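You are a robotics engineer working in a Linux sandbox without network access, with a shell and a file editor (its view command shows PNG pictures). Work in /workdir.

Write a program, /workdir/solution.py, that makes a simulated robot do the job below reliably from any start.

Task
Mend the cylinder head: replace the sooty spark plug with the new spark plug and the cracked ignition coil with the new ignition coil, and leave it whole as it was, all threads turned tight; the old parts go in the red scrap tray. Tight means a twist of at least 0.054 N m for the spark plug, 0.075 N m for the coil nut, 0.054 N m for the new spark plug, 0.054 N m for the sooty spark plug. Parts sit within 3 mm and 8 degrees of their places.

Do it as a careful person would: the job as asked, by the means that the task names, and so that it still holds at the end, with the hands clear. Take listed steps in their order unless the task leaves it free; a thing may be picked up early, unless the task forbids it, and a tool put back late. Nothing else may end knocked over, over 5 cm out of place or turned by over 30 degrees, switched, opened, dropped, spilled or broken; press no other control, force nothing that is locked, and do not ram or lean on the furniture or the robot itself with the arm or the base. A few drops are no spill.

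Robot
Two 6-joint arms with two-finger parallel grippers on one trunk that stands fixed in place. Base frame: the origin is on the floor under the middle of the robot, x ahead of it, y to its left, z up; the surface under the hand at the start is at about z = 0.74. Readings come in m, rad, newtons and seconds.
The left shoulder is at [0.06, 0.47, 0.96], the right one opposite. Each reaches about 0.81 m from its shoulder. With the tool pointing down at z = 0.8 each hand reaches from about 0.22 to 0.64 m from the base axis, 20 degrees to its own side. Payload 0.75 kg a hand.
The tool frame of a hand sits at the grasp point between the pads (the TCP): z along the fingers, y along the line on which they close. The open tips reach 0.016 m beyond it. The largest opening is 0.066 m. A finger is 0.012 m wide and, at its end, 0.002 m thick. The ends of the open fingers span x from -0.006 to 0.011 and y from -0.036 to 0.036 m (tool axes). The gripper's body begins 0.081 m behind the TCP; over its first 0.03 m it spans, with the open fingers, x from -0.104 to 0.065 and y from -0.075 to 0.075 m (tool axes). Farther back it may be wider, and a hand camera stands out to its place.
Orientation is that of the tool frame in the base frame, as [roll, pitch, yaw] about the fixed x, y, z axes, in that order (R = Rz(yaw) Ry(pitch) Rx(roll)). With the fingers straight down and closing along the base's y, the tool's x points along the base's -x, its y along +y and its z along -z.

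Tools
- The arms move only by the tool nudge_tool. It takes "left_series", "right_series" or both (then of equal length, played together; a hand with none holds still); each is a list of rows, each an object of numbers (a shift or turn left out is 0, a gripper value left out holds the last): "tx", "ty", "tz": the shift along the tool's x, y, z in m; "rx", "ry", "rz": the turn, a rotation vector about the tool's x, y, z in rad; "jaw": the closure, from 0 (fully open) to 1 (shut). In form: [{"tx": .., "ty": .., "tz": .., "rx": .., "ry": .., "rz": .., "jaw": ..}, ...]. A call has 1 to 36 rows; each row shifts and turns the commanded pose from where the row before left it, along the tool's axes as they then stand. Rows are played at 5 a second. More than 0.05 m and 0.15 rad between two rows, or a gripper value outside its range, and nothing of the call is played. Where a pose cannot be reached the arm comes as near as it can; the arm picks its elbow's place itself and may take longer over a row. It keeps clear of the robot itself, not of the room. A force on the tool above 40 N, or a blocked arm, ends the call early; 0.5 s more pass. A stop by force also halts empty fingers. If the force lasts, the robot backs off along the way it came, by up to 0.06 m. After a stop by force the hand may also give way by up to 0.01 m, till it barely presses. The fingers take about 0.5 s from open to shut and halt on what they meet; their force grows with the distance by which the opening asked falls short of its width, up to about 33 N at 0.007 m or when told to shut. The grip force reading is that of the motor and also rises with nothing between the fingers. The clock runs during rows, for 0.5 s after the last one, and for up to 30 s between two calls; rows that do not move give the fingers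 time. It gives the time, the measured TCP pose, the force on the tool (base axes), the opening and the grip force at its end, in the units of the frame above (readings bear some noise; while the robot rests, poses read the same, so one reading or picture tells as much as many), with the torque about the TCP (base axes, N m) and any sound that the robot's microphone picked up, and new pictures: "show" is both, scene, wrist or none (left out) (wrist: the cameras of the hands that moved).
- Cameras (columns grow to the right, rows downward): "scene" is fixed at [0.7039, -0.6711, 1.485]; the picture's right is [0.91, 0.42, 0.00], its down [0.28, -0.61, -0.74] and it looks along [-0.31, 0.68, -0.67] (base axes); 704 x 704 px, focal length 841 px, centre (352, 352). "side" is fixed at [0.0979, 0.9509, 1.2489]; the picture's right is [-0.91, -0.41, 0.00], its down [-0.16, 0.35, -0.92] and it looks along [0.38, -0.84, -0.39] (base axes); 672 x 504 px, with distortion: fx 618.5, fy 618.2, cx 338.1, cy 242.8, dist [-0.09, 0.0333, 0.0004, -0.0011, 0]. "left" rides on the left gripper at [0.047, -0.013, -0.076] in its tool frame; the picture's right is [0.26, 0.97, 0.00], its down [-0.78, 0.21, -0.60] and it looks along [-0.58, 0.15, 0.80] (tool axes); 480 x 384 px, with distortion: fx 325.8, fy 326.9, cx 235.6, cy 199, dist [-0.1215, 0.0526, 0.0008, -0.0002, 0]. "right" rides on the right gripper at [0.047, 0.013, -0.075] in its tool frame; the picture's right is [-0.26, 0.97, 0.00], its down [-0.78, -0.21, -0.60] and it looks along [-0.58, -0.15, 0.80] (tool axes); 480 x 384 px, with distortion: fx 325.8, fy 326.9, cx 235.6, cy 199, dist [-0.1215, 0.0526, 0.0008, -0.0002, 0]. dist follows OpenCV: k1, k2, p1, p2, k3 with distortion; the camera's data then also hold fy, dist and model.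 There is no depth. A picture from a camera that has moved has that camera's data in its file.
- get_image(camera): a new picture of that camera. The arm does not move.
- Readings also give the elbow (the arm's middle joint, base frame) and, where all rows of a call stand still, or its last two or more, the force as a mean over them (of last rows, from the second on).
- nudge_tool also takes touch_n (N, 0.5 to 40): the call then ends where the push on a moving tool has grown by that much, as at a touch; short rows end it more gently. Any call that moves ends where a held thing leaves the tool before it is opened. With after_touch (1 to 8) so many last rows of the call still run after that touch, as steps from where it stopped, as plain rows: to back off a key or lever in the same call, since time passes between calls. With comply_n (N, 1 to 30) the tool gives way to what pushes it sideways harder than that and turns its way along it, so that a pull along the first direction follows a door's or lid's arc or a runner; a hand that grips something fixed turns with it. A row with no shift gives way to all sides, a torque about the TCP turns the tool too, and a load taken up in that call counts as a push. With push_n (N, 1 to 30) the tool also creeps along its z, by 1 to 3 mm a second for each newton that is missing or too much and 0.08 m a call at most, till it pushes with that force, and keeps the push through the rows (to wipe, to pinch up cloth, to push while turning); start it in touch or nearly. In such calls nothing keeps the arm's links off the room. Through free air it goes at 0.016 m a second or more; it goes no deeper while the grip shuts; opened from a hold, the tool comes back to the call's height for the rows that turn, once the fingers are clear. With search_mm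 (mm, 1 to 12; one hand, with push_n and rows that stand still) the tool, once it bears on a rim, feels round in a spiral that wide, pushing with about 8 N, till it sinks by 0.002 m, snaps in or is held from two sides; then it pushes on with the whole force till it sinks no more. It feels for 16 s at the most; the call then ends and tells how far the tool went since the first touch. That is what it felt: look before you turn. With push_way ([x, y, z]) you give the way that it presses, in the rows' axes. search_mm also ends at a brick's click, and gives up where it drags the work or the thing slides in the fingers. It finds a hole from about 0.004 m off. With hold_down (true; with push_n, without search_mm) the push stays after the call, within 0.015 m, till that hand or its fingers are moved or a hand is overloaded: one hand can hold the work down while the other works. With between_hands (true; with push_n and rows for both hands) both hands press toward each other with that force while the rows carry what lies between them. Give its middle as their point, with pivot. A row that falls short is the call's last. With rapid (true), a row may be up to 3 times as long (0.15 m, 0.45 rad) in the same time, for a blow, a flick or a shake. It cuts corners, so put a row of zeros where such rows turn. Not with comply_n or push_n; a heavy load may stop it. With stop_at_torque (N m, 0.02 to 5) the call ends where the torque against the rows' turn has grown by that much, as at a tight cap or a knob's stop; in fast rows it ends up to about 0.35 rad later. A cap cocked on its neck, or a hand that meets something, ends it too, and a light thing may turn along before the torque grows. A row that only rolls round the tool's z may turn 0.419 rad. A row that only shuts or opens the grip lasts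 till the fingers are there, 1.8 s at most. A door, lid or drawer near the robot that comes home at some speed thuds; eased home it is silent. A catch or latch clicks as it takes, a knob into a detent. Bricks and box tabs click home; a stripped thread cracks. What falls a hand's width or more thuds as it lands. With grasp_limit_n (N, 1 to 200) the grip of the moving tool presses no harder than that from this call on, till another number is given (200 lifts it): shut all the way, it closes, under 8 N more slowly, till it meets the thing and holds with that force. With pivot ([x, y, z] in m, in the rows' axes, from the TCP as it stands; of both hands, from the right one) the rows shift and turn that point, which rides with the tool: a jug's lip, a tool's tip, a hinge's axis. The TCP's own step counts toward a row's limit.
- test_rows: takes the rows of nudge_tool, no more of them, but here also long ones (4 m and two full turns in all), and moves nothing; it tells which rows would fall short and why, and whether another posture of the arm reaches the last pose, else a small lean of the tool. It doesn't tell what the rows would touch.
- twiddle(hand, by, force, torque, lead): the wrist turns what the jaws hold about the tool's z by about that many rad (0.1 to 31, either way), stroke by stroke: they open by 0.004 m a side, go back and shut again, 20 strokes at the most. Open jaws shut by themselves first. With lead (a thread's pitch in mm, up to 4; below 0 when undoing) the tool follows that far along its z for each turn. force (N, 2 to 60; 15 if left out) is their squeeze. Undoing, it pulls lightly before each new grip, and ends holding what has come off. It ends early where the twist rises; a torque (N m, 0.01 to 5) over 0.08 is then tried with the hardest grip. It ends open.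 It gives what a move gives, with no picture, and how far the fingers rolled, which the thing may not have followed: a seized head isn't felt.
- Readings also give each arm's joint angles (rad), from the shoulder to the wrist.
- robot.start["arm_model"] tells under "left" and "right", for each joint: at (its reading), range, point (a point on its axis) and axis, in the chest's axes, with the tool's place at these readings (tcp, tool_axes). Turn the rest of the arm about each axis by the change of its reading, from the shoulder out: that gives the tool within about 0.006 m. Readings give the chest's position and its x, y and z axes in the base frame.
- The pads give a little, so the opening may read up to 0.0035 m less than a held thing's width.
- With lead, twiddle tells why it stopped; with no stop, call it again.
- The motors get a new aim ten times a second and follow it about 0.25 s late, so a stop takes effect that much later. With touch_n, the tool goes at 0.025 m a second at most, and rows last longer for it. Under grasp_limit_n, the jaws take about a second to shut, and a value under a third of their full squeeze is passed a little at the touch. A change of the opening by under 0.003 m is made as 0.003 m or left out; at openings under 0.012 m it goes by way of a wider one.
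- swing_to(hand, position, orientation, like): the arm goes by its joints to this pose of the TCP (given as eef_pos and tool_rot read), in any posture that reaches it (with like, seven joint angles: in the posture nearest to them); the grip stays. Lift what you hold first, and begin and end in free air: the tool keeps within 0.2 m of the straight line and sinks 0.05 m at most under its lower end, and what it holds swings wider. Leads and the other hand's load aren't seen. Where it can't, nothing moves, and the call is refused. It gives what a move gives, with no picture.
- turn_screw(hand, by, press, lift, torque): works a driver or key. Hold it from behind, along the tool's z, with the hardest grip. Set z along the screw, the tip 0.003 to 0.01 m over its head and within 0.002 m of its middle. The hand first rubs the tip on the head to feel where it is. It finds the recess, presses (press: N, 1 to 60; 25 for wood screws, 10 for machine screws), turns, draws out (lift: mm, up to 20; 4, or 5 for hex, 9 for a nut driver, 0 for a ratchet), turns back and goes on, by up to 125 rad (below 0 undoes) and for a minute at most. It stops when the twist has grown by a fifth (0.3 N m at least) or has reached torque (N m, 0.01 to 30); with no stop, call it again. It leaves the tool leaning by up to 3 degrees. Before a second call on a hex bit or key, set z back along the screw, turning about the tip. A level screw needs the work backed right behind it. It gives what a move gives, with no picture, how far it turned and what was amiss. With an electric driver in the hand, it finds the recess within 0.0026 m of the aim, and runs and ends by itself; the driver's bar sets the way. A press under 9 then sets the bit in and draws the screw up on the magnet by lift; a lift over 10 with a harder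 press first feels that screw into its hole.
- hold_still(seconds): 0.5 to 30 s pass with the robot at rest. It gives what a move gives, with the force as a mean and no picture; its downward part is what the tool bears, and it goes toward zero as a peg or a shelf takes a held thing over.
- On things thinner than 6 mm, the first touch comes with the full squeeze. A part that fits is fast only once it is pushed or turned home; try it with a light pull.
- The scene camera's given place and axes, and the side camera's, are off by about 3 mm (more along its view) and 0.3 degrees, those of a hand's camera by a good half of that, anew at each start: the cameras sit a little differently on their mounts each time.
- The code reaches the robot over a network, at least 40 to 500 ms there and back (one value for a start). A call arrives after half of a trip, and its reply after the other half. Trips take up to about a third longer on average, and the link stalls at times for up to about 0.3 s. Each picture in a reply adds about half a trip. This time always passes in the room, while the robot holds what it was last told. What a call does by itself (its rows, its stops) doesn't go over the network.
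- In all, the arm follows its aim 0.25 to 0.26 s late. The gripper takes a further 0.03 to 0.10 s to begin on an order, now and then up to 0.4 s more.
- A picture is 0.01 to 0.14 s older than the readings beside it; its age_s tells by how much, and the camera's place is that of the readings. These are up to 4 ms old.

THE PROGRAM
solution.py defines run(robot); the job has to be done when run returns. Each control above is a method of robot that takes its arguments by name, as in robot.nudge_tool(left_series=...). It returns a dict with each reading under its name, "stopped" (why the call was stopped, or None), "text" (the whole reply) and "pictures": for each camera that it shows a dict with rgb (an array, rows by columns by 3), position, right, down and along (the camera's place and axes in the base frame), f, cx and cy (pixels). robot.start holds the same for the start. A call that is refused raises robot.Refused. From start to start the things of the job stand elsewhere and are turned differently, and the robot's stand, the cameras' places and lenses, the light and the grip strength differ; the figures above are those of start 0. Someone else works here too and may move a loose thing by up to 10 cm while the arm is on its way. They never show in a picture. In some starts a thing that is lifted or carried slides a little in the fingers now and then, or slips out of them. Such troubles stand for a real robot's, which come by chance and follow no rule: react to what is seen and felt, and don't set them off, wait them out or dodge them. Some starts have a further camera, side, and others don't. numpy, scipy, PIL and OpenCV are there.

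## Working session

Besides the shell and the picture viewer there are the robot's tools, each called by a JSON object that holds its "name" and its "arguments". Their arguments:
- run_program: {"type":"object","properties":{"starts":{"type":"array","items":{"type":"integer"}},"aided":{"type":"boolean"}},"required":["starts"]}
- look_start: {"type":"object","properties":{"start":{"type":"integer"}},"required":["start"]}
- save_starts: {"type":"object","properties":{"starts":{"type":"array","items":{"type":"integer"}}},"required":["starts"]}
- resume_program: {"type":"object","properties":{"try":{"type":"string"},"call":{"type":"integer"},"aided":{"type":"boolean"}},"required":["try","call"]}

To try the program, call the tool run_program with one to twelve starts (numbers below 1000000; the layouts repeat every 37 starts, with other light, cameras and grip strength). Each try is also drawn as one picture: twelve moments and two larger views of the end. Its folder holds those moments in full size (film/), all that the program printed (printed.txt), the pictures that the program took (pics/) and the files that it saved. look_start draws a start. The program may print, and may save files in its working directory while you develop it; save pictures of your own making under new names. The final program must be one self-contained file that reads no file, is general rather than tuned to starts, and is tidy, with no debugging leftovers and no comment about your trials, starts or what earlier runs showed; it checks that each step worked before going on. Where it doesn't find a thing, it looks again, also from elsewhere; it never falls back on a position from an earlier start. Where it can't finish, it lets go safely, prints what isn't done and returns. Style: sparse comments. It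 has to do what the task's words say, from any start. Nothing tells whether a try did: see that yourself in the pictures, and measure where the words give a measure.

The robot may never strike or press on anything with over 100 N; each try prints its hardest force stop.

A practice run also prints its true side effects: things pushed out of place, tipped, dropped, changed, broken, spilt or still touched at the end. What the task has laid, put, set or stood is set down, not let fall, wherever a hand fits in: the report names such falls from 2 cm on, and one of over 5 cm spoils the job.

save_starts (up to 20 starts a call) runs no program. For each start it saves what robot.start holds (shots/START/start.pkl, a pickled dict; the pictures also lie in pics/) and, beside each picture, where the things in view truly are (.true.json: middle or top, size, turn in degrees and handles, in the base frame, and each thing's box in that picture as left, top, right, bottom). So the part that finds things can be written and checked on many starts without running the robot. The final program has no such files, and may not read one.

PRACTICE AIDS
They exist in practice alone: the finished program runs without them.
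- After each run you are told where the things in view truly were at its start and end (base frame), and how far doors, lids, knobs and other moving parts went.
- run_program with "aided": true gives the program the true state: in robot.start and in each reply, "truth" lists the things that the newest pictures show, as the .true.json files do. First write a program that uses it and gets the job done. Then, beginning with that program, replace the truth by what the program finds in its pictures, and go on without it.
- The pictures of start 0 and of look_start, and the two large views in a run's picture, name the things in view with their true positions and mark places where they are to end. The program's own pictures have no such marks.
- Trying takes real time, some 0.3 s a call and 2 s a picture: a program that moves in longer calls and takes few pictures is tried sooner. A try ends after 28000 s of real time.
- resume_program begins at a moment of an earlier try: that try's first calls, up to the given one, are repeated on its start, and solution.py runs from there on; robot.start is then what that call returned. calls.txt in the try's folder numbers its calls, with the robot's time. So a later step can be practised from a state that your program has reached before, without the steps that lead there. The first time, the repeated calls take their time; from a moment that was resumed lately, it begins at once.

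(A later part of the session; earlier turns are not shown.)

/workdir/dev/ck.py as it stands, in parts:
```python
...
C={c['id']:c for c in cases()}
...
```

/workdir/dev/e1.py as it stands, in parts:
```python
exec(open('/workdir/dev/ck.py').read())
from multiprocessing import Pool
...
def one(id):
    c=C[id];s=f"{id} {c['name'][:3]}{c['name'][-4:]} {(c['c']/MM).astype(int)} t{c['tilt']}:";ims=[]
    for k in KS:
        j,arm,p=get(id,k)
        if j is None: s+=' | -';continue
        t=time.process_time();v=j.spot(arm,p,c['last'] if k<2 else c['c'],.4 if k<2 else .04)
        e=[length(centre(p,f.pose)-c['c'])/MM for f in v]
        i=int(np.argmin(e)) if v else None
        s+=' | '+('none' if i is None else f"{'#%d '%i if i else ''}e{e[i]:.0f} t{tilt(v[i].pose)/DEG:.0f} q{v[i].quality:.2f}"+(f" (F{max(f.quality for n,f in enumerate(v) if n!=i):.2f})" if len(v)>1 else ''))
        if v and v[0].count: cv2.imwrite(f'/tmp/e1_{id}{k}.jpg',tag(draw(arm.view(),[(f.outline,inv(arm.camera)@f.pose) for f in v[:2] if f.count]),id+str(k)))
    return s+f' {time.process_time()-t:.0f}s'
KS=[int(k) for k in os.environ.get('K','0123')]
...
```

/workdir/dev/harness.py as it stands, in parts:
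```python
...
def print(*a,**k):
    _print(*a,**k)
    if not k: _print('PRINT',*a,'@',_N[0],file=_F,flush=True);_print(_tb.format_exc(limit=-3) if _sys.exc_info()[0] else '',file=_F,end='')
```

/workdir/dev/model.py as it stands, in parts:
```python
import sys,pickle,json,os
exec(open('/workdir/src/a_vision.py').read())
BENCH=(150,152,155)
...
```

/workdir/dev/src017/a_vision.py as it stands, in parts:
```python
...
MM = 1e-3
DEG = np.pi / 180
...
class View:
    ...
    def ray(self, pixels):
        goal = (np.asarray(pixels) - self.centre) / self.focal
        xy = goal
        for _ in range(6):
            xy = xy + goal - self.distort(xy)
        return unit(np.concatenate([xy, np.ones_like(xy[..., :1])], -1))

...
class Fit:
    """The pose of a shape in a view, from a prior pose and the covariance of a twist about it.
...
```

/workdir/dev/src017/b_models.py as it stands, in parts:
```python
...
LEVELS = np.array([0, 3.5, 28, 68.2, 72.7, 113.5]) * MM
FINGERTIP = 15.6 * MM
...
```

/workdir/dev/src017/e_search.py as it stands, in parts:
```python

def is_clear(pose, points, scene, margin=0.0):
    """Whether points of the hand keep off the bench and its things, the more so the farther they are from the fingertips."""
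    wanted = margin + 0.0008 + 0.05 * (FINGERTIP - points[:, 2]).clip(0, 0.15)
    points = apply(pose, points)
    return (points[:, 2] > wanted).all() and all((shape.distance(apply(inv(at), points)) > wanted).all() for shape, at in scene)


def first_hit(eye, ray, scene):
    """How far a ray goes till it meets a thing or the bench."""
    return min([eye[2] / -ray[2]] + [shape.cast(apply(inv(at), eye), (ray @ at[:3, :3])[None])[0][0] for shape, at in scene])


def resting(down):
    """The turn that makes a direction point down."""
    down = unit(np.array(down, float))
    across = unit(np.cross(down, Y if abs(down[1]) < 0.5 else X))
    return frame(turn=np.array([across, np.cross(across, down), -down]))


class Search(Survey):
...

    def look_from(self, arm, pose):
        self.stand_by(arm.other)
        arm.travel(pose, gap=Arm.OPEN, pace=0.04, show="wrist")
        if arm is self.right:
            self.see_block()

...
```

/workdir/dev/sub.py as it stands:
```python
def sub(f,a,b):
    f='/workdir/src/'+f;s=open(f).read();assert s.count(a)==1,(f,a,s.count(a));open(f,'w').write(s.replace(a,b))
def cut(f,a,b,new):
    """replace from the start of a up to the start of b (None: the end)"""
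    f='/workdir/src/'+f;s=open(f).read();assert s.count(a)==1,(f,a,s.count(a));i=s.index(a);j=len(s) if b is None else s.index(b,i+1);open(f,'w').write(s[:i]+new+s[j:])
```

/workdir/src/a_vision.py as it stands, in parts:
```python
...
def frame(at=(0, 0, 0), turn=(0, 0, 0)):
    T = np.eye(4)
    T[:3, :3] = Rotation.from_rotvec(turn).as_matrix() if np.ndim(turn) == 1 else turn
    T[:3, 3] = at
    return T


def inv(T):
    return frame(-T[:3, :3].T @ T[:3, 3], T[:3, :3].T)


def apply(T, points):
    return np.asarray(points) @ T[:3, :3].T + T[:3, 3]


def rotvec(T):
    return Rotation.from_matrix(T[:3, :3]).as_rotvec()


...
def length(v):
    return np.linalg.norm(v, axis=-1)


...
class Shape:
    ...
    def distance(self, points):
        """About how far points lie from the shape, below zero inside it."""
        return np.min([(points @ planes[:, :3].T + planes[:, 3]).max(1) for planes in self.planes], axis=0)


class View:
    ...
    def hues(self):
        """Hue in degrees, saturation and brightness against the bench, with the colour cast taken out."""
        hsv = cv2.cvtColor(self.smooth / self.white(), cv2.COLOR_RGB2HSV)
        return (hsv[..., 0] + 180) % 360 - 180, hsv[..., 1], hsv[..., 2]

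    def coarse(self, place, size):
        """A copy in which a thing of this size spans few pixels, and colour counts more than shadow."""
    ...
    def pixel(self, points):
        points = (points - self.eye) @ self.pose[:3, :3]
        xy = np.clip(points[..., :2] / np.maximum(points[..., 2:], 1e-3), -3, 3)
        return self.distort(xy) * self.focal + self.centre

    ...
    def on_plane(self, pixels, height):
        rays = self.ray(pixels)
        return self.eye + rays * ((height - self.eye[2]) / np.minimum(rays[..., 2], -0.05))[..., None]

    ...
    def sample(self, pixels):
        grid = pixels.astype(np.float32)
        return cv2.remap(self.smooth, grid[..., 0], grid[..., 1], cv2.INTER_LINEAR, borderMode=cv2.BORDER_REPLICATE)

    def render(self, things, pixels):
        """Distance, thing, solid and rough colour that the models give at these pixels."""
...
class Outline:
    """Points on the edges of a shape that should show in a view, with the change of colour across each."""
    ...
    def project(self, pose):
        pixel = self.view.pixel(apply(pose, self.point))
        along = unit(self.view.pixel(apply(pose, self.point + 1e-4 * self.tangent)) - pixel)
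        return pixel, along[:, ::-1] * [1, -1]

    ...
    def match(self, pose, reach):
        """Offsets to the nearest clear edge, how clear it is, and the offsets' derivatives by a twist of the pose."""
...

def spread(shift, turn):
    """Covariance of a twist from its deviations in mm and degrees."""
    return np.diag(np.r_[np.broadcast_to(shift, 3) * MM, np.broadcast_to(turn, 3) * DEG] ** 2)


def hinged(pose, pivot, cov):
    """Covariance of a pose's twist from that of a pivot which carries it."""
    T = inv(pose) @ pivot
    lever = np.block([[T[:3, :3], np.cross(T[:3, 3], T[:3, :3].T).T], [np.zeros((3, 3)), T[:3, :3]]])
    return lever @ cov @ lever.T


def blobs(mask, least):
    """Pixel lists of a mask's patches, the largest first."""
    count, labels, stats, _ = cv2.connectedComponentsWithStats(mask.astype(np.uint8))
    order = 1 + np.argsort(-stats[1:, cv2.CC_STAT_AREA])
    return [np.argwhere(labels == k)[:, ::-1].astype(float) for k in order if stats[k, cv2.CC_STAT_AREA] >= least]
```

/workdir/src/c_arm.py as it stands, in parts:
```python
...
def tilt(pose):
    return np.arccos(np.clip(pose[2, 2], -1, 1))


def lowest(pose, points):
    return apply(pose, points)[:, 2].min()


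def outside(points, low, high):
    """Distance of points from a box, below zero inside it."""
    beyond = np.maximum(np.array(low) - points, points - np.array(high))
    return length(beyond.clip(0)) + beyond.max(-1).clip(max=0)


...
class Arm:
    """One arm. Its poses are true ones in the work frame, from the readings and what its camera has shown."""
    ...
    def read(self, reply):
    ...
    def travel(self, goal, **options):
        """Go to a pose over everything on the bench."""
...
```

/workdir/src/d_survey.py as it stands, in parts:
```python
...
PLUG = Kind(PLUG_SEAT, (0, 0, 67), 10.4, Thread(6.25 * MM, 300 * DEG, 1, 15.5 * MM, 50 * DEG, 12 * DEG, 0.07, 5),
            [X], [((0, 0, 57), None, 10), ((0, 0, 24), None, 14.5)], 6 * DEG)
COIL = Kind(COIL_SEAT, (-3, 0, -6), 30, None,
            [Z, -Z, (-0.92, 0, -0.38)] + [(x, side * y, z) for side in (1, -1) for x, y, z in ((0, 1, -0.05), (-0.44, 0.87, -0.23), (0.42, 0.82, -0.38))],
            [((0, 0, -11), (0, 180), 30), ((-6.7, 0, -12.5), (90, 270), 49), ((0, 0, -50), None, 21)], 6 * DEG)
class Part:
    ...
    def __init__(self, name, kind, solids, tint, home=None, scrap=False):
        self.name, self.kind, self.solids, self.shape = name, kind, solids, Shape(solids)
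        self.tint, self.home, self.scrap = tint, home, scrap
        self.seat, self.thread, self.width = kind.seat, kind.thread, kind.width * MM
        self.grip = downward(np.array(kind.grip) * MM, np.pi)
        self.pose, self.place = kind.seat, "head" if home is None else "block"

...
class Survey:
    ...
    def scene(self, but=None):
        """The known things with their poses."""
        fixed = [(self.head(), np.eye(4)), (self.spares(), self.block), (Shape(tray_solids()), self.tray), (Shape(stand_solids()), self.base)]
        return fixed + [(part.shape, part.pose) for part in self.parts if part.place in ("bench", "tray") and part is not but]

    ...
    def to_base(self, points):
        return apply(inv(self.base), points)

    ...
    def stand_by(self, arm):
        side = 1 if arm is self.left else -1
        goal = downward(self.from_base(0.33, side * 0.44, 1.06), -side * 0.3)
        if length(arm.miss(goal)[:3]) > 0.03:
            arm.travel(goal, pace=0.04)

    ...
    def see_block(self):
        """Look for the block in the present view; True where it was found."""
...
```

```bash
cd /workdir; python3 - <<'E'
exec(open('/workdir/dev/sub.py').read())
f='e_search.py'
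cut(f,'    def look_from(',None,'''    def look_from(self, arm, pose, part):
        """Go to a pose and return the view, which knows of all things but this part."""
        self.stand_by(arm.other)
        arm.travel(pose, gap=Arm.OPEN, pace=0.04, show="wrist")
        if arm is self.right:
            self.see_block()
        return arm.view(self.scene(part))

    def patches(self, view, part):
        """Patches of a part's tint that stand out from a level face, each with that face's height."""
        grid = np.stack(np.meshgrid(*[np.arange(0, size, 2) for size in view.size]), -1)
        depth, thing, solid, _ = view.render(view.things, grid.reshape(-1, 2))
        rays = view.ray(grid)
        depth = np.minimum(depth.reshape(grid.shape[:2]), view.eye[2] / np.maximum(-rays[..., 2], 0.05))
        hits = view.eye + rays * depth[..., None]
        label = (100 * thing + solid).reshape(depth.shape).astype(np.float32)
        plain = cv2.morphologyEx(label, cv2.MORPH_GRADIENT, np.ones((5, 5), np.uint8)) == 0
        plain &= (np.abs(hits[..., 2:] - LEVELS).min(-1) < 0.001) & (outside(self.to_base(hits)[..., :2], (0.2, -0.7), (0.68, 0.7)) < 0)
        ground = cv2.medianBlur(view.rgb, 121).astype(float)
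        mask = length(view.smooth - ground) > 0.22 * (ground.mean(2) + 30)
        for channel, (low, high) in zip(view.hues(), part.tint):
            mask &= (channel >= low) & (channel <= high)
        mask = cv2.morphologyEx((mask[::2, ::2] & plain).astype(np.uint8), cv2.MORPH_CLOSE, np.ones((3, 3), np.uint8))
        area, found = np.sort(np.ptp(part.shape.points, axis=0))[1:].prod(), []
        for patch in blobs(mask, 6):
            columns, rows = patch.astype(int).T
            if 0.06 < ((2 * depth[rows, columns] / view.focal[0]) ** 2).sum() / area < 2.5:
                found.append((2 * patch, np.median(hits[rows, columns, 2])))
        return found

    def trials(self, views, part, place, floor):
        """Poses of a part that rests on a floor about where a place shows, those that meet the pictures' edges best first."""
        views, trials = [copy.copy(view) for view in views], []
        across = np.linspace(-0.3, 0.3, 29) * part.size
        offsets = np.stack(np.meshgrid(across, across, np.arange(0, 0.03 * len(views) - 0.029, 0.003)), -1).reshape(29, -1, 3)
        for view in views:
            view.things = view.things[:1]
        shifts = [((view.pixel(place + offsets) - view.pixel(place)) / 2 + 20).astype(np.float32) for view in views]
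        for down in part.kind.rests:
            round_about = part.kind is not COIL and abs(down[2]) == 1
            for yaw in np.arange(0, 60 if round_about else 360, 12) * DEG:
                turn = frame(turn=yaw * Z) @ resting(down) @ frame(-part.shape.middle)
                pose = frame(views[0].on_plane(views[0].pixel(place), floor - lowest(turn, part.shape.points))) @ turn
                outlines = [Outline(view, part.shape, pose) for view in views]
                if min(len(outline.point) for outline in outlines) >= 12:
                    scores = sum(cv2.remap(outline.scores(pose, 40), shift, None, cv2.INTER_LINEAR) for outline, shift in zip(outlines, shifts))
                    trials.append((scores.max(), frame(offsets.reshape(-1, 3)[scores.argmax()]) @ pose))
        return [pose for _, pose in sorted(trials, key=lambda trial: -trial[0])]

    def fit_near(self, views, part, poses, shift, turn, **options):
        """The best fit of a part from several poses, each free to shift and to turn about its middle by so many mm and degrees."""
        fits = [Fit(views, part.shape, pose, hinged(pose, frame(apply(pose, part.shape.middle)), spread(shift, turn)), bold=True, **options) for pose in poses]
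        return max(fits, key=lambda fit: fit.quality, default=None)

    def sightings(self, view, part, near):
        """Places where a part may show in a view, each with the height of what it lies on, the likeliest first."""
        found = []
        for patch, floor in sorted(self.patches(view, part), key=lambda entry: length(view.on_plane(entry[0].mean(0), entry[1]) - near))[:6]:
            place = view.on_plane(patch.mean(0), floor)
            views = [view.coarse(place, part.size)]
            fit = self.fit_near(views, part, self.trials(views, part, place, floor)[:6], (6, 6, 0.2), (3, 3, 8))
            if fit:
                covered = view.render([(part.shape, fit.pose)], patch)[1] == 0
                found.append((fit.quality * min(1, 0.3 + covered.mean()), apply(fit.pose, part.shape.middle), floor))
        return sorted(found, key=lambda entry: -entry[0])

    def examine(self, views, part, place, floor):
        views = [view.coarse(place, part.size) for view in views]
        return self.fit_near(views, part, self.trials(views, part, place, floor)[:8], 4, 10)
''')
f='d_survey.py'
sub(f,'''        self.tint, self.home, self.scrap = tint, home, scrap
''','''        self.tint, self.home, self.scrap, self.size = tint, home, scrap, length(np.ptp(self.shape.points, axis=0))
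''')
sub(f,'''           [X], [((0, 0, 57)''','''           [X, -Z, (1, 0, 0.3), (1, 0, -0.3), (1, 0, 0.8), (1, 0, -0.8)], [((0, 0, 57)''')
E
cat >> dev/ck.py <<'E'
_get=get
def get(id,k):
    j,arm,p=_get(id,k)
    if j:
        for q in j.parts:
            q.size=length(np.ptp(q.shape.points,axis=0))
    return j,arm,p
def centre(p,pose):
    q=apply(pose,p.shape.points);return (q.min(0)+q.max(0))/2
def crop(o,pose,w=300):
    v=o.view;u=o.project(pose)[0];c=(u.min(0)+u.max(0))/2;h=np.ptp(u,axis=0).max()*.6+8;k=w/(2*h)
    M=np.array([[k,0,w/2-k*c[0]],[0,k,w/2-k*c[1]]]);im=(255*(cv2.warpAffine(v.smooth,M,(w,w),flags=cv2.INTER_CUBIC).clip(0,255)/255)**.7).astype(np.uint8)[...,::-1].copy()
    off,st,_=o.match(pose,1.5)
    for p,a,s in zip(u@M[:,:2].T+M[:,2],off,st): cv2.circle(im,tuple(np.round(p).astype(int)),2,(0,255,0) if s>.3 and abs(a)<.9 else (0,0,255),-1)
    return im
E
cat > dev/e2.py <<'E'
exec(open('/workdir/dev/ck.py').read())
from multiprocessing import Pool
exec(os.environ.get('SET',''))
def one(id):
    c=C[id];s=f"{id} {c['name'][:3]}{c['name'][-4:]} t{c['tilt']}:";best=None;t=time.process_time()
    for k in (0,1) if 'F' in MODE else ():
        j,arm,p=get(id,k)
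        if j is None: s+=' | -';continue
        v=j.sightings(arm.view(j.scene(p)),p,c['last'])
        e=[length(x[1]-c['c'])/MM for x in v];good=[i for i in range(len(v)) if e[i]<25]
        s+=' | '+(f"e{e[good[0]]:.0f} q{v[good[0]][0]:.2f}" if good else 'none')+''.join(f' F{v[i][0]:.2f}' for i in range(len(v)) if i not in good and v[i][0]>.4)
        if good and best is None: best=v[good[0]][1:]
    G=[get(id,k) for k in(2,3)];G=[g for g in G if g[0]]
    if G and 'C' in MODE:
        j,_,p=G[0];views=[a.view(jj.scene(pp)) for jj,a,pp in G]
        if best is None: best=(c['c']+[.006,-.006,0],.0682 if c['c'][2]>.07 else 0)
        f=j.examine(views,p,*best)
        if f and f.count:
            s+=f" || e{length(centre(p,f.pose)-c['c'])/MM:.0f} t{tilt(f.pose)/DEG:.0f} low{lowest(f.pose,p.shape.points)/MM:.1f} q{f.quality:.2f} n{f.count}"
            im=np.hstack([crop(o,f.pose) for o in (f.outlines*2)[:2]]);cv2.putText(im,id,(3,16),0,.6,(0,255,255),2);cv2.imwrite(f'/tmp/e2_{id}.png',im)
    return s+f' {time.process_time()-t:.0f}s'
MODE=os.environ.get('M','FC')
def station(c): return c['tilt']<15 and c['c'][2]>.03 and 'nut' not in c['name'] and c['id']!='308c0'
ids=[i for i in sorted(C,key=lambda i:(C[i]['name'],i)) if not station(C[i]) and (len(sys.argv)<2 or any(re.search(a,i) for a in sys.argv[1:]))]
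with Pool(2) as P:
    for s in P.imap(one,ids): print(s,flush=True)
E
export OMP_NUM_THREADS=1 OPENBLAS_NUM_THREADS=1; time M=C timeout 560 python3 dev/e2.py 2>&1 | tail -60
```

```text
300a0 coi nut t0: || e1 t1 low0.9 q0.86 n140 3s
301f0 coi nut t0: || e1 t2 low-1.0 q0.94 n143 3s
302a0 coi nut t0: || e1 t1 low-0.0 q0.82 n141 4s
303f0 coi nut t0: || e1 t1 low-0.7 q0.98 n131 4s
304a0 coi nut t0: || e7 t164 low59.3 q0.82 n88 3s
305a0 coi nut t0: || e7 t166 low59.6 q0.94 n86 3s
306a0 coi nut t0: || e2 t1 low-2.0 q0.87 n124 2s
307a0 coi nut t0: || e6 t165 low-7.5 q0.92 n86 2s
308f0 coi nut t0: || e0 t1 low-0.6 q0.87 n146 3s
309a0 coi nut t0: || e1 t0 low-0.1 q0.90 n143 3s
310a0 coi nut t0: || e1 t0 low0.1 q0.93 n141 2s
311f0 coi nut t0: || e1 t1 low-0.8 q0.88 n133 2s
300b1 cracoil t90: || e2 t91 low-0.6 q0.72 n212 10s
301b0 cracoil t180: || e3 t179 low0.4 q0.93 n247 9s
302b0 cracoil t76: || e10 t77 low66.3 q0.79 n195 10s
303b0 cracoil t90: || e3 t89 low0.2 q0.84 n215 10s
304b0 cracoil t90: || e9 t74 low-1.9 q0.49 n223 10s
305b1 cracoil t51: 0s
306b0 cracoil t90: || e9 t90 low-0.1 q0.87 n218 10s
307b0 cracoil t90: || e2 t90 low-0.1 q0.77 n233 10s
308b0 cracoil t83: || e4 t82 low0.6 q0.87 n221 10s
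309b2 cracoil t180: || e3 t180 low2.3 q0.85 n267 9s
310b1 cracoil t71: || e6 t73 low67.0 q0.84 n195 10s
311b0 cracoil t180: || e4 t179 low2.5 q0.63 n255 10s
300e0 newcoil t90: || e2 t90 low-0.8 q0.78 n215 10s
303e0 newcoil t90: || e6 t91 low-1.6 q0.81 n215 11s
304e0 newcoil t90: || e19 t77 low7.3 q0.54 n167 9s
306e0 newcoil t90: || e2 t92 low-2.0 q0.80 n242 11s
307e0 newcoil t90: || e9 t88 low1.4 q0.68 n217 10s
308e0 newcoil t90: || e6 t91 low-1.0 q0.78 n242 10s
310e0 newcoil t90: 0s
311e0 newcoil t90: || e7 t90 low0.5 q0.79 n203 10s
301d0 newplug t93: || e2 t99 low-1.8 q0.74 n139 6s
304d0 newplug t93: || e17 t88 low0.1 q0.61 n93 6s
305d0 newplug t93: || e13 t89 low-1.7 q0.65 n134 6s
306d0 newplug t141: || e25 t69 low-7.4 q0.52 n95 6s
307d0 newplug t93: || e2 t97 low-2.0 q0.73 n139 6s
308d0 newplug t93: || e2 t96 low-2.5 q0.59 n142 6s
309d0 newplug t93: || e7 t104 low1.2 q0.72 n155 6s
311d0 newplug t93: || e2 t98 low-2.7 q0.81 n142 6s
300c0 sooplug t93: || e2 t97 low-1.6 q0.80 n160 6s
301c0 sooplug t93: || e3 t99 low-1.1 q0.77 n170 6s
302c0 sooplug t86: || e2 t93 low69.0 q0.74 n168 6s
303c0 sooplug t93: || e2 t99 low-1.9 q0.64 n175 6s
304c1 sooplug t93: || e19 t44 low65.3 q0.53 n83 3s
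305c0 sooplug t93: || e3 t89 low-1.2 q0.72 n164 6s
306c1 sooplug t93: || e23 t96 low19.9 q0.80 n182 6s
307c0 sooplug t85: || e2 t92 low74.2 q0.63 n162 7s
308c0 sooplug t0: || e1 t1 low69.6 q0.75 n114 6s
309c0 sooplug t59: || e37 t104 low11.4 q0.47 n125 6s
310c0 sooplug t93: || e3 t90 low0.0 q0.69 n169 5s
311c0 sooplug t93: || e2 t97 low-2.0 q0.73 n172 6s
real	2m54.278s
user	5m21.761s
sys	0m10.352s
```

```bash
cd /workdir; cat > dev/s2.py <<'E'
import sys,cv2,numpy as np
nc=int(sys.argv[1]);ims=[cv2.imread(f'/tmp/e2_{a}.png') for a in sys.argv[2:]]
while len(ims)%nc: ims.append(0*ims[0])
cv2.imwrite('/workdir/dev/m.png',np.vstack([np.hstack(ims[i:i+nc]) for i in range(0,len(ims),nc)]))
E
python3 dev/s2.py 3 304a0 304b0 304e0 304d0 305d0 306d0 308d0 309d0 306c1 303c0 307c0 309c0
```

```text
(no output)
```

View /workdir/dev/m.png

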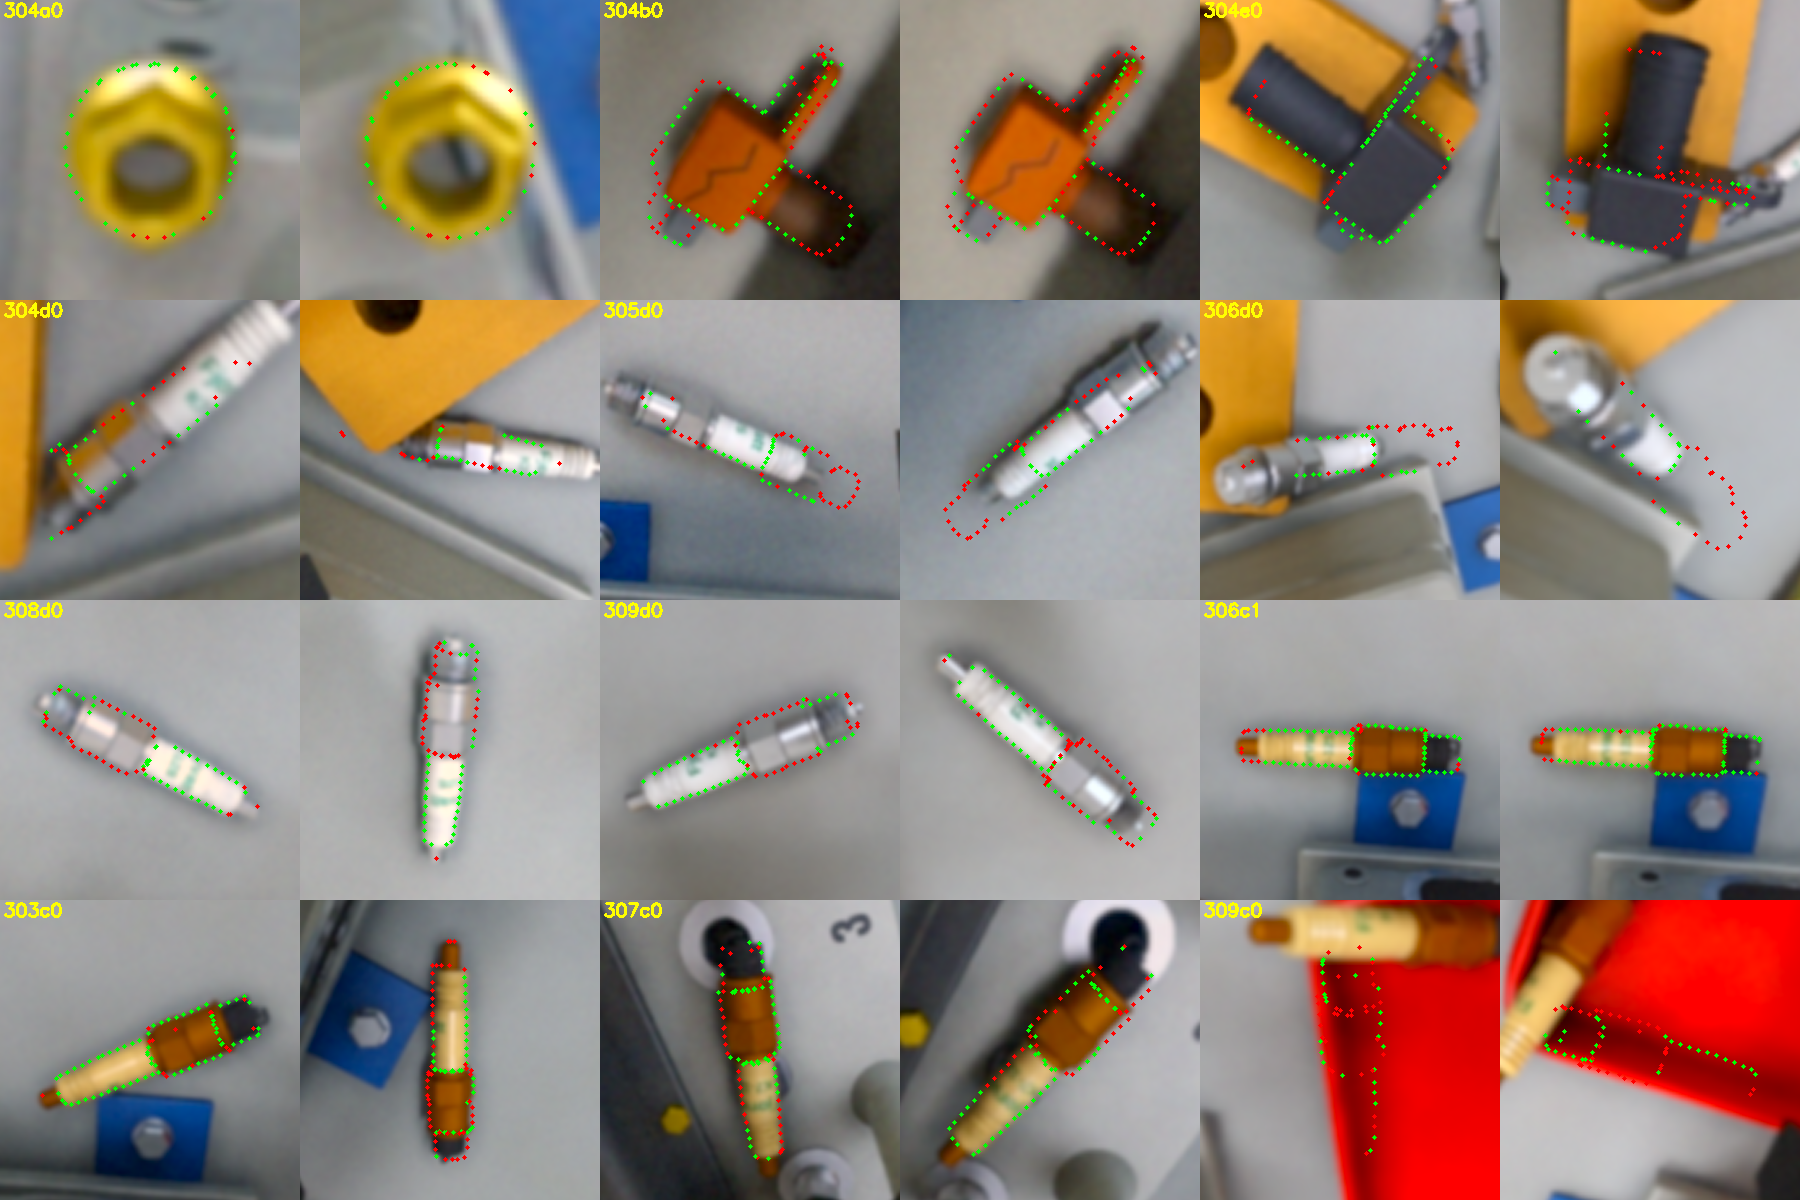

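```bash
cd /workdir; python3 - <<'E'
exec(open('/workdir/dev/sub.py').read())
f='e_search.py'
cut(f,'    def trials(',None,'''    def trials(self, views, part, place, floor):
        """Unlike poses of a part near a place, on a floor or with two views also above it, that meet the pictures' edges best."""
        views, trials, best = [copy.copy(view) for view in views], [], []
        across, heights = np.linspace(-0.3, 0.3, 29) * part.size, np.arange(0, 0.033, 0.003) if len(views) > 1 else [0]
        offsets = np.stack(np.meshgrid(across, across, heights), -1).reshape(29, -1, 3)
        shifts = [((view.pixel(place + offsets) - view.pixel(place)) / 2 + 20).astype(np.float32) for view in views]
        for view in views:
            view.things = view.things[:1]
        for down in part.kind.rests:
            for yaw in np.arange(0, 60 if part.kind is not COIL and abs(down[2]) == 1 else 360, 12) * DEG:
                turn = frame(turn=yaw * Z) @ resting(down) @ frame(-part.shape.middle)
                pose = frame((*place[:2], floor - lowest(turn, part.shape.points))) @ turn
                outlines = [Outline(view, part.shape, pose) for view in views]
                if min(len(outline.point) for outline in outlines) >= 12:
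                    scores = sum(cv2.remap(outline.scores(pose, 40), shift, None, cv2.INTER_LINEAR) for outline, shift in zip(outlines, shifts))
                    trials.append((scores.max(), frame(offsets.reshape(-1, 3)[scores.argmax()]) @ pose))
        for _, pose in sorted(trials, key=lambda trial: -trial[0]):
            if len(best) < 10 and all(length(rotvec(inv(pose) @ other)) > 20 * DEG for other in best):
                best.append(pose)
        return best

    def fit_from(self, views, part, poses, shift, turn, **options):
        """Fits of a part from several poses, each free to shift and to turn about its middle by so many mm and degrees, the best first."""
        fits = []
        for pose in poses:
            fit = Fit(views, part.shape, pose, hinged(pose, frame(apply(pose, part.shape.middle)), spread(shift, turn)), bold=True, **options)
            fit.edges=fit.quality
            fit.quality *= fit.count and np.mean([likeness(view, part.shape, fit.pose) for view in views])
            fits.append(fit)
        return sorted(fits, key=lambda fit: -fit.quality)

    def sightings(self, view, part, near):
        """Places where a part may show in a view, each with how well it fits and the height of what it lies on, the likeliest first."""
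        found = []
        patches = [(view.on_plane(patch.mean(0), floor + 0.15 * part.size), floor) for patch, floor in self.patches(view, part)]
        for place, floor in sorted(patches, key=lambda patch: length(patch[0] - near))[:6]:
            views = [view.coarse(place, part.size)]
            for fit in self.fit_from(views, part, self.trials(views, part, place, floor), (6, 6, 0.2), (3, 3, 8))[:1]:
                found.append((fit.quality, apply(fit.pose, part.shape.middle), floor))
        return sorted(found, key=lambda entry: -entry[0])

    def examine(self, views, part, place, floor):
        views = [view.coarse(place, part.size) for view in views]
        fits = self.fit_from(views, part, self.trials(views, part, place, floor), 4, 10)
        return [fit for fit in fits if abs(clearance(apply(fit.pose, part.shape.points), self.scene(part)).min()) < 0.005]
''')
cut(f,'def is_clear(','def first_hit(','''def clearance(points, scene):
    """How far points are from the bench and its things."""
    return np.min([points[:, 2]] + [shape.distance(apply(inv(at), points)) for shape, at in scene], axis=0)


def is_clear(pose, points, scene, margin=0.0):
    """Whether points of the hand keep off everything, the more so the farther they are from the fingertips."""
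    return (clearance(apply(pose, points), scene) > margin + 0.0008 + 0.05 * (FINGERTIP - points[:, 2]).clip(0, 0.15)).all()


''')
f='a_vision.py'
sub(f,'def spread(','''def likeness(view, shape, pose):
    """From 0 to 1, how far the colours of a picture differ from those of the known things in the way that a shape would make them."""
    corners = view.pixel(apply(pose, shape.points))
    grid = np.stack(np.meshgrid(*[np.arange(low - 8, high + 8, 2) for low, high in zip(corners.min(0), corners.max(0))]), -1)
    seen, pixels = view.sample(grid).reshape(-1, 3), grid.reshape(-1, 2)
    depth, _, _, without = view.render(view.things, pixels)
    front, _, _, colour = view.render([(shape, pose)], pixels)
    own = front < depth
    if not own.any():
        return 0.0
    seen = seen * np.median(without[~own].mean(1) / seen[~own].mean(1).clip(5))
    change = (colour - without)[own]
    share = ((seen - without)[own] * change).sum(1) / (length(change) ** 2 + 1)
    return np.average(np.clip(share / 0.6, 0, 1), weights=length(change) + 1)


def spread(''')
sub('d_survey.py','[X, -Z, (1, 0, 0.3), (1, 0, -0.3), (1, 0, 0.8), (1, 0, -0.8)]','[-Z, (1, 0, 0.05), (1, 0, 0.5), (1, 0, -0.45), (1, 0, 1.2), (1, 0, -1.2)]')
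E
python3 - <<'E'
s=open('/workdir/dev/e2.py').read()
s=s.replace("f=j.examine(views,p,*best)\n        if f and f.count:","F=j.examine(views,p,*best);f=F[0] if F else None\n        if f and f.count:")
s=s.replace('''q{f.quality:.2f} n{f.count}"''','''q{f.quality:.2f}/{f.edges:.2f} n{f.count}"+''.join([f" next {g.quality:.2f}/{g.edges:.2f} e{length(centre(p,g.pose)-c['c'])/MM:.0f} t{tilt(g.pose)/DEG:.0f}" for g in F if length(g.pose[:3,2]-f.pose[:3,2])>.4][:1])''')
s=s.replace("c['c'][2]>.07 else 0)","c['c'][2]>.07 else .028 if id=='304e0' else 0)")
open('/workdir/dev/e2.py','w').write(s)
E
export OMP_NUM_THREADS=1 OPENBLAS_NUM_THREADS=1; time M=C timeout 560 python3 dev/e2.py 2>&1 | tail -60
```

```text
300a0 coi nut t0: || e1 t1 low0.9 q0.83/0.87 n140 next 0.40/0.47 e0 t114 4s
301f0 coi nut t0: || e1 t1 low-0.8 q0.90/0.93 n131 next 0.56/0.63 e1 t114 4s
302a0 coi nut t0: || e1 t1 low-0.0 q0.80/0.81 n139 next 0.35/0.42 e2 t107 4s
303f0 coi nut t0: || e1 t1 low-0.7 q0.97/0.98 n131 next 0.44/0.50 e2 t111 4s
304a0 coi nut t0: || e1 t3 low67.3 q0.75/0.77 n130 next 0.46/0.51 e1 t110 4s
305a0 coi nut t0: || e1 t1 low67.7 q0.90/0.92 n135 next 0.51/0.55 e3 t108 4s
306a0 coi nut t0: || e2 t1 low-2.0 q0.87/0.87 n124 next 0.46/0.59 e2 t173 4s
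307a0 coi nut t0: || e1 t0 low0.8 q0.86/0.86 n139 next 0.49/0.55 e2 t103 4s
308f0 coi nut t0: || e0 t1 low-0.6 q0.82/0.86 n146 next 0.30/0.37 e2 t104 4s
309a0 coi nut t0: || e1 t0 low-0.1 q0.86/0.89 n141 next 0.47/0.58 e3 t162 4s
310a0 coi nut t0: || e1 t0 low0.1 q0.93/0.94 n144 next 0.51/0.57 e2 t116 4s
311f0 coi nut t0: || e1 t1 low-0.8 q0.81/0.87 n133 next 0.50/0.57 e2 t110 3s
300b1 cracoil t90: || e2 t91 low-0.5 q0.71/0.72 n210 next 0.26/0.33 e27 t68 12s
301b0 cracoil t180: || e3 t179 low0.4 q0.90/0.92 n245 next 0.34/0.40 e22 t87 11s
302b0 cracoil t76: || e10 t77 low66.3 q0.79/0.80 n183 next 0.26/0.35 e41 t70 12s
303b0 cracoil t90: || e3 t89 low0.4 q0.79/0.83 n215 next 0.27/0.31 e16 t79 12s
304b0 cracoil t90: || e16 t79 low9.3 q0.34/0.37 n232 next 0.28/0.36 e33 t68 11s
305b1 cracoil t51: 0s
306b0 cracoil t90: || e9 t90 low0.0 q0.87/0.87 n219 next 0.22/0.27 e18 t90 12s
307b0 cracoil t90: || e2 t90 low-0.1 q0.75/0.76 n235 next 0.38/0.42 e19 t66 12s
308b0 cracoil t83: || e4 t82 low0.7 q0.85/0.86 n221 next 0.25/0.33 e24 t83 11s
309b2 cracoil t180: || e3 t180 low2.3 q0.78/0.82 n268 next 0.28/0.33 e6 t67 11s
310b1 cracoil t71: || e6 t73 low67.1 q0.83/0.84 n191 13s
311b0 cracoil t180: || e4 t179 low2.5 q0.39/0.64 n255 next 0.15/0.31 e15 t66 11s
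300e0 newcoil t90: || e2 t90 low-0.7 q0.77/0.77 n216 next 0.39/0.44 e17 t65 11s
303e0 newcoil t90: || e6 t91 low-1.6 q0.81/0.81 n215 next 0.43/0.45 e10 t67 11s
304e0 newcoil t90: || e6 t90 low27.9 q0.79/0.79 n246 next 0.41/0.46 e9 t84 11s
306e0 newcoil t90: || e2 t92 low-2.0 q0.79/0.80 n234 next 0.43/0.45 e17 t67 11s
307e0 newcoil t90: || e9 t88 low1.7 q0.60/0.68 n220 next 0.23/0.28 e18 t77 11s
308e0 newcoil t90: || e6 t91 low-1.0 q0.77/0.78 n240 next 0.32/0.37 e9 t90 11s
310e0 newcoil t90: 0s
311e0 newcoil t90: || e7 t90 low0.3 q0.81/0.81 n203 next 0.41/0.46 e15 t65 11s
301d0 newplug t93: || e2 t99 low-2.1 q0.55/0.70 n136 next 0.32/0.52 e7 t95 8s
304d0 newplug t93: || e10 t120 low-4.3 q0.42/0.55 n118 next 0.26/0.54 e24 t44 7s
305d0 newplug t93: || e2 t95 low-1.0 q0.48/0.63 n145 next 0.36/0.55 e14 t88 8s
306d0 newplug t141: || e5 t141 low1.5 q0.22/0.28 n115 next 0.12/0.30 e28 t117 7s
307d0 newplug t93: || e3 t95 low0.6 q0.46/0.60 n145 next 0.34/0.50 e24 t127 7s
308d0 newplug t93: || e2 t97 low-2.6 q0.46/0.62 n148 next 0.31/0.59 e5 t89 7s
309d0 newplug t93: || e2 t92 low0.5 q0.63/0.79 n158 next 0.45/0.66 e18 t123 7s
311d0 newplug t93: || e2 t97 low-2.5 q0.60/0.77 n128 next 0.38/0.50 e25 t85 7s
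300c0 sooplug t93: || e2 t97 low-1.8 q0.76/0.76 n164 next 0.26/0.43 e4 t85 7s
301c0 sooplug t93: || e3 t96 low0.6 q0.64/0.65 n167 next 0.23/0.38 e6 t86 8s
302c0 sooplug t86: || e2 t96 low71.2 q0.66/0.68 n170 next 0.26/0.38 e29 t135 8s
303c0 sooplug t93: || e2 t94 low0.4 q0.60/0.61 n170 next 0.31/0.41 e11 t121 8s
304c1 sooplug t93: || e25 t40 low68.9 q0.45/0.46 n79 next 0.42/0.46 e13 t123 5s
305c0 sooplug t93: || e2 t96 low0.3 q0.63/0.65 n171 next 0.28/0.40 e7 t88 7s
306c1 sooplug t93: || e4 t105 low-2.8 q0.80/0.80 n177 next 0.51/0.54 e10 t76 8s
307c0 sooplug t85: || e2 t90 low73.8 q0.53/0.56 n174 next 0.31/0.42 e11 t115 8s
308c0 sooplug t0: || e1 t1 low69.6 q0.65/0.75 n114 next 0.19/0.28 e11 t137 8s
309c0 sooplug t59: || e2 t60 low2.5 q0.51/0.52 n139 next 0.19/0.30 e21 t140 8s
310c0 sooplug t93: || e4 t101 low-0.9 q0.64/0.65 n174 next 0.26/0.36 e20 t133 7s
311c0 sooplug t93: || e3 t102 low-1.9 q0.66/0.68 n178 next 0.23/0.42 e4 t84 7s
real	3m28.439s
user	6m32.926s
sys	0m6.975s
```

```bash
cd /workdir; ls; ls dev src; wc -l src/*.py dev/*.py; cat dev/mk.sh
```

```text
__pycache__
dev
pics
runs
shots
solution.py
src
start0
dev:
__pycache__
c2.pkl
cal.py
cal2.py
ck.py
dr.sh
drop.py
dry.py
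dry_rec.py
e1.py
e2.py
errm.py
ex.py
fitb.py
fitf.py
fith.py
fitn.py
fitp.py
fric.py
fric2.py
fric3.py
fric4.py
geo.py
harness.py
he.pkl
hitems.pkl
hp.pkl
id.py
lay.py
lib.py
m.png
m.py
m2.png
mk.sh
model.py
mont.py
old.py
ortho.py
par.json
pl.py
pl2.py
pl3.py
pl4.py
rec.sh
rp.py
s.py
s2.py
sfm.pkl
sfm.py
sol017.py
src012
src014
src015
src017
st.py
sub.py
t1.py
t2.py
t3.py
t4.py
t5.py
t6.py
t7.py
t8.py
t9.py
util.py
v1.py
v2.py
v3.py
v4.py
x.py
x012.py
xd.py
zoom.py

src:
a_vision.py
b_models.py
c_arm.py
d_survey.py
e_search.py
f_handling.py
g_job.py
   324 src/a_vision.py
   132 src/b_models.py
   410 src/c_arm.py
   197 src/d_survey.py
   115 src/e_search.py
   207 src/f_handling.py
   270 src/g_job.py
    39 dev/cal.py
    18 dev/cal2.py
    39 dev/ck.py
    20 dev/drop.py
    49 dev/dry.py
    49 dev/dry_rec.py
    19 dev/e1.py
    26 dev/e2.py
    24 dev/errm.py
    52 dev/ex.py
    23 dev/fitb.py
    16 dev/fitf.py
    35 dev/fith.py
    35 dev/fitn.py
    34 dev/fitp.py
    20 dev/fric.py
    33 dev/fric2.py
    17 dev/fric3.py
    29 dev/fric4.py
    33 dev/geo.py
   112 dev/harness.py
    22 dev/id.py
    18 dev/lay.py
     5 dev/lib.py
    15 dev/m.py
   151 dev/model.py
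    11 dev/mont.py
    25 dev/old.py
    17 dev/ortho.py
    17 dev/pl.py
    14 dev/pl2.py
    19 dev/pl3.py
    10 dev/pl4.py
    24 dev/rp.py
     8 dev/s.py
     4 dev/s2.py
    51 dev/sfm.py
  1684 dev/sol017.py
    11 dev/st.py
     5 dev/sub.py
    13 dev/t1.py
    18 dev/t2.py
    10 dev/t3.py
    18 dev/t4.py
    13 dev/t5.py
     8 dev/t6.py
    13 dev/t7.py
    10 dev/t8.py
     7 dev/t9.py
    15 dev/util.py
    12 dev/v1.py
    10 dev/v2.py
    27 dev/v3.py
    13 dev/v4.py
    15 dev/x.py
    72 dev/x012.py
    55 dev/xd.py
    15 dev/zoom.py
  4832 total
#!/bin/sh
cd /workdir; cat src/*.py ${1:+dev/harness.py} $1 > solution.py; python3 -m py_compile solution.py
```

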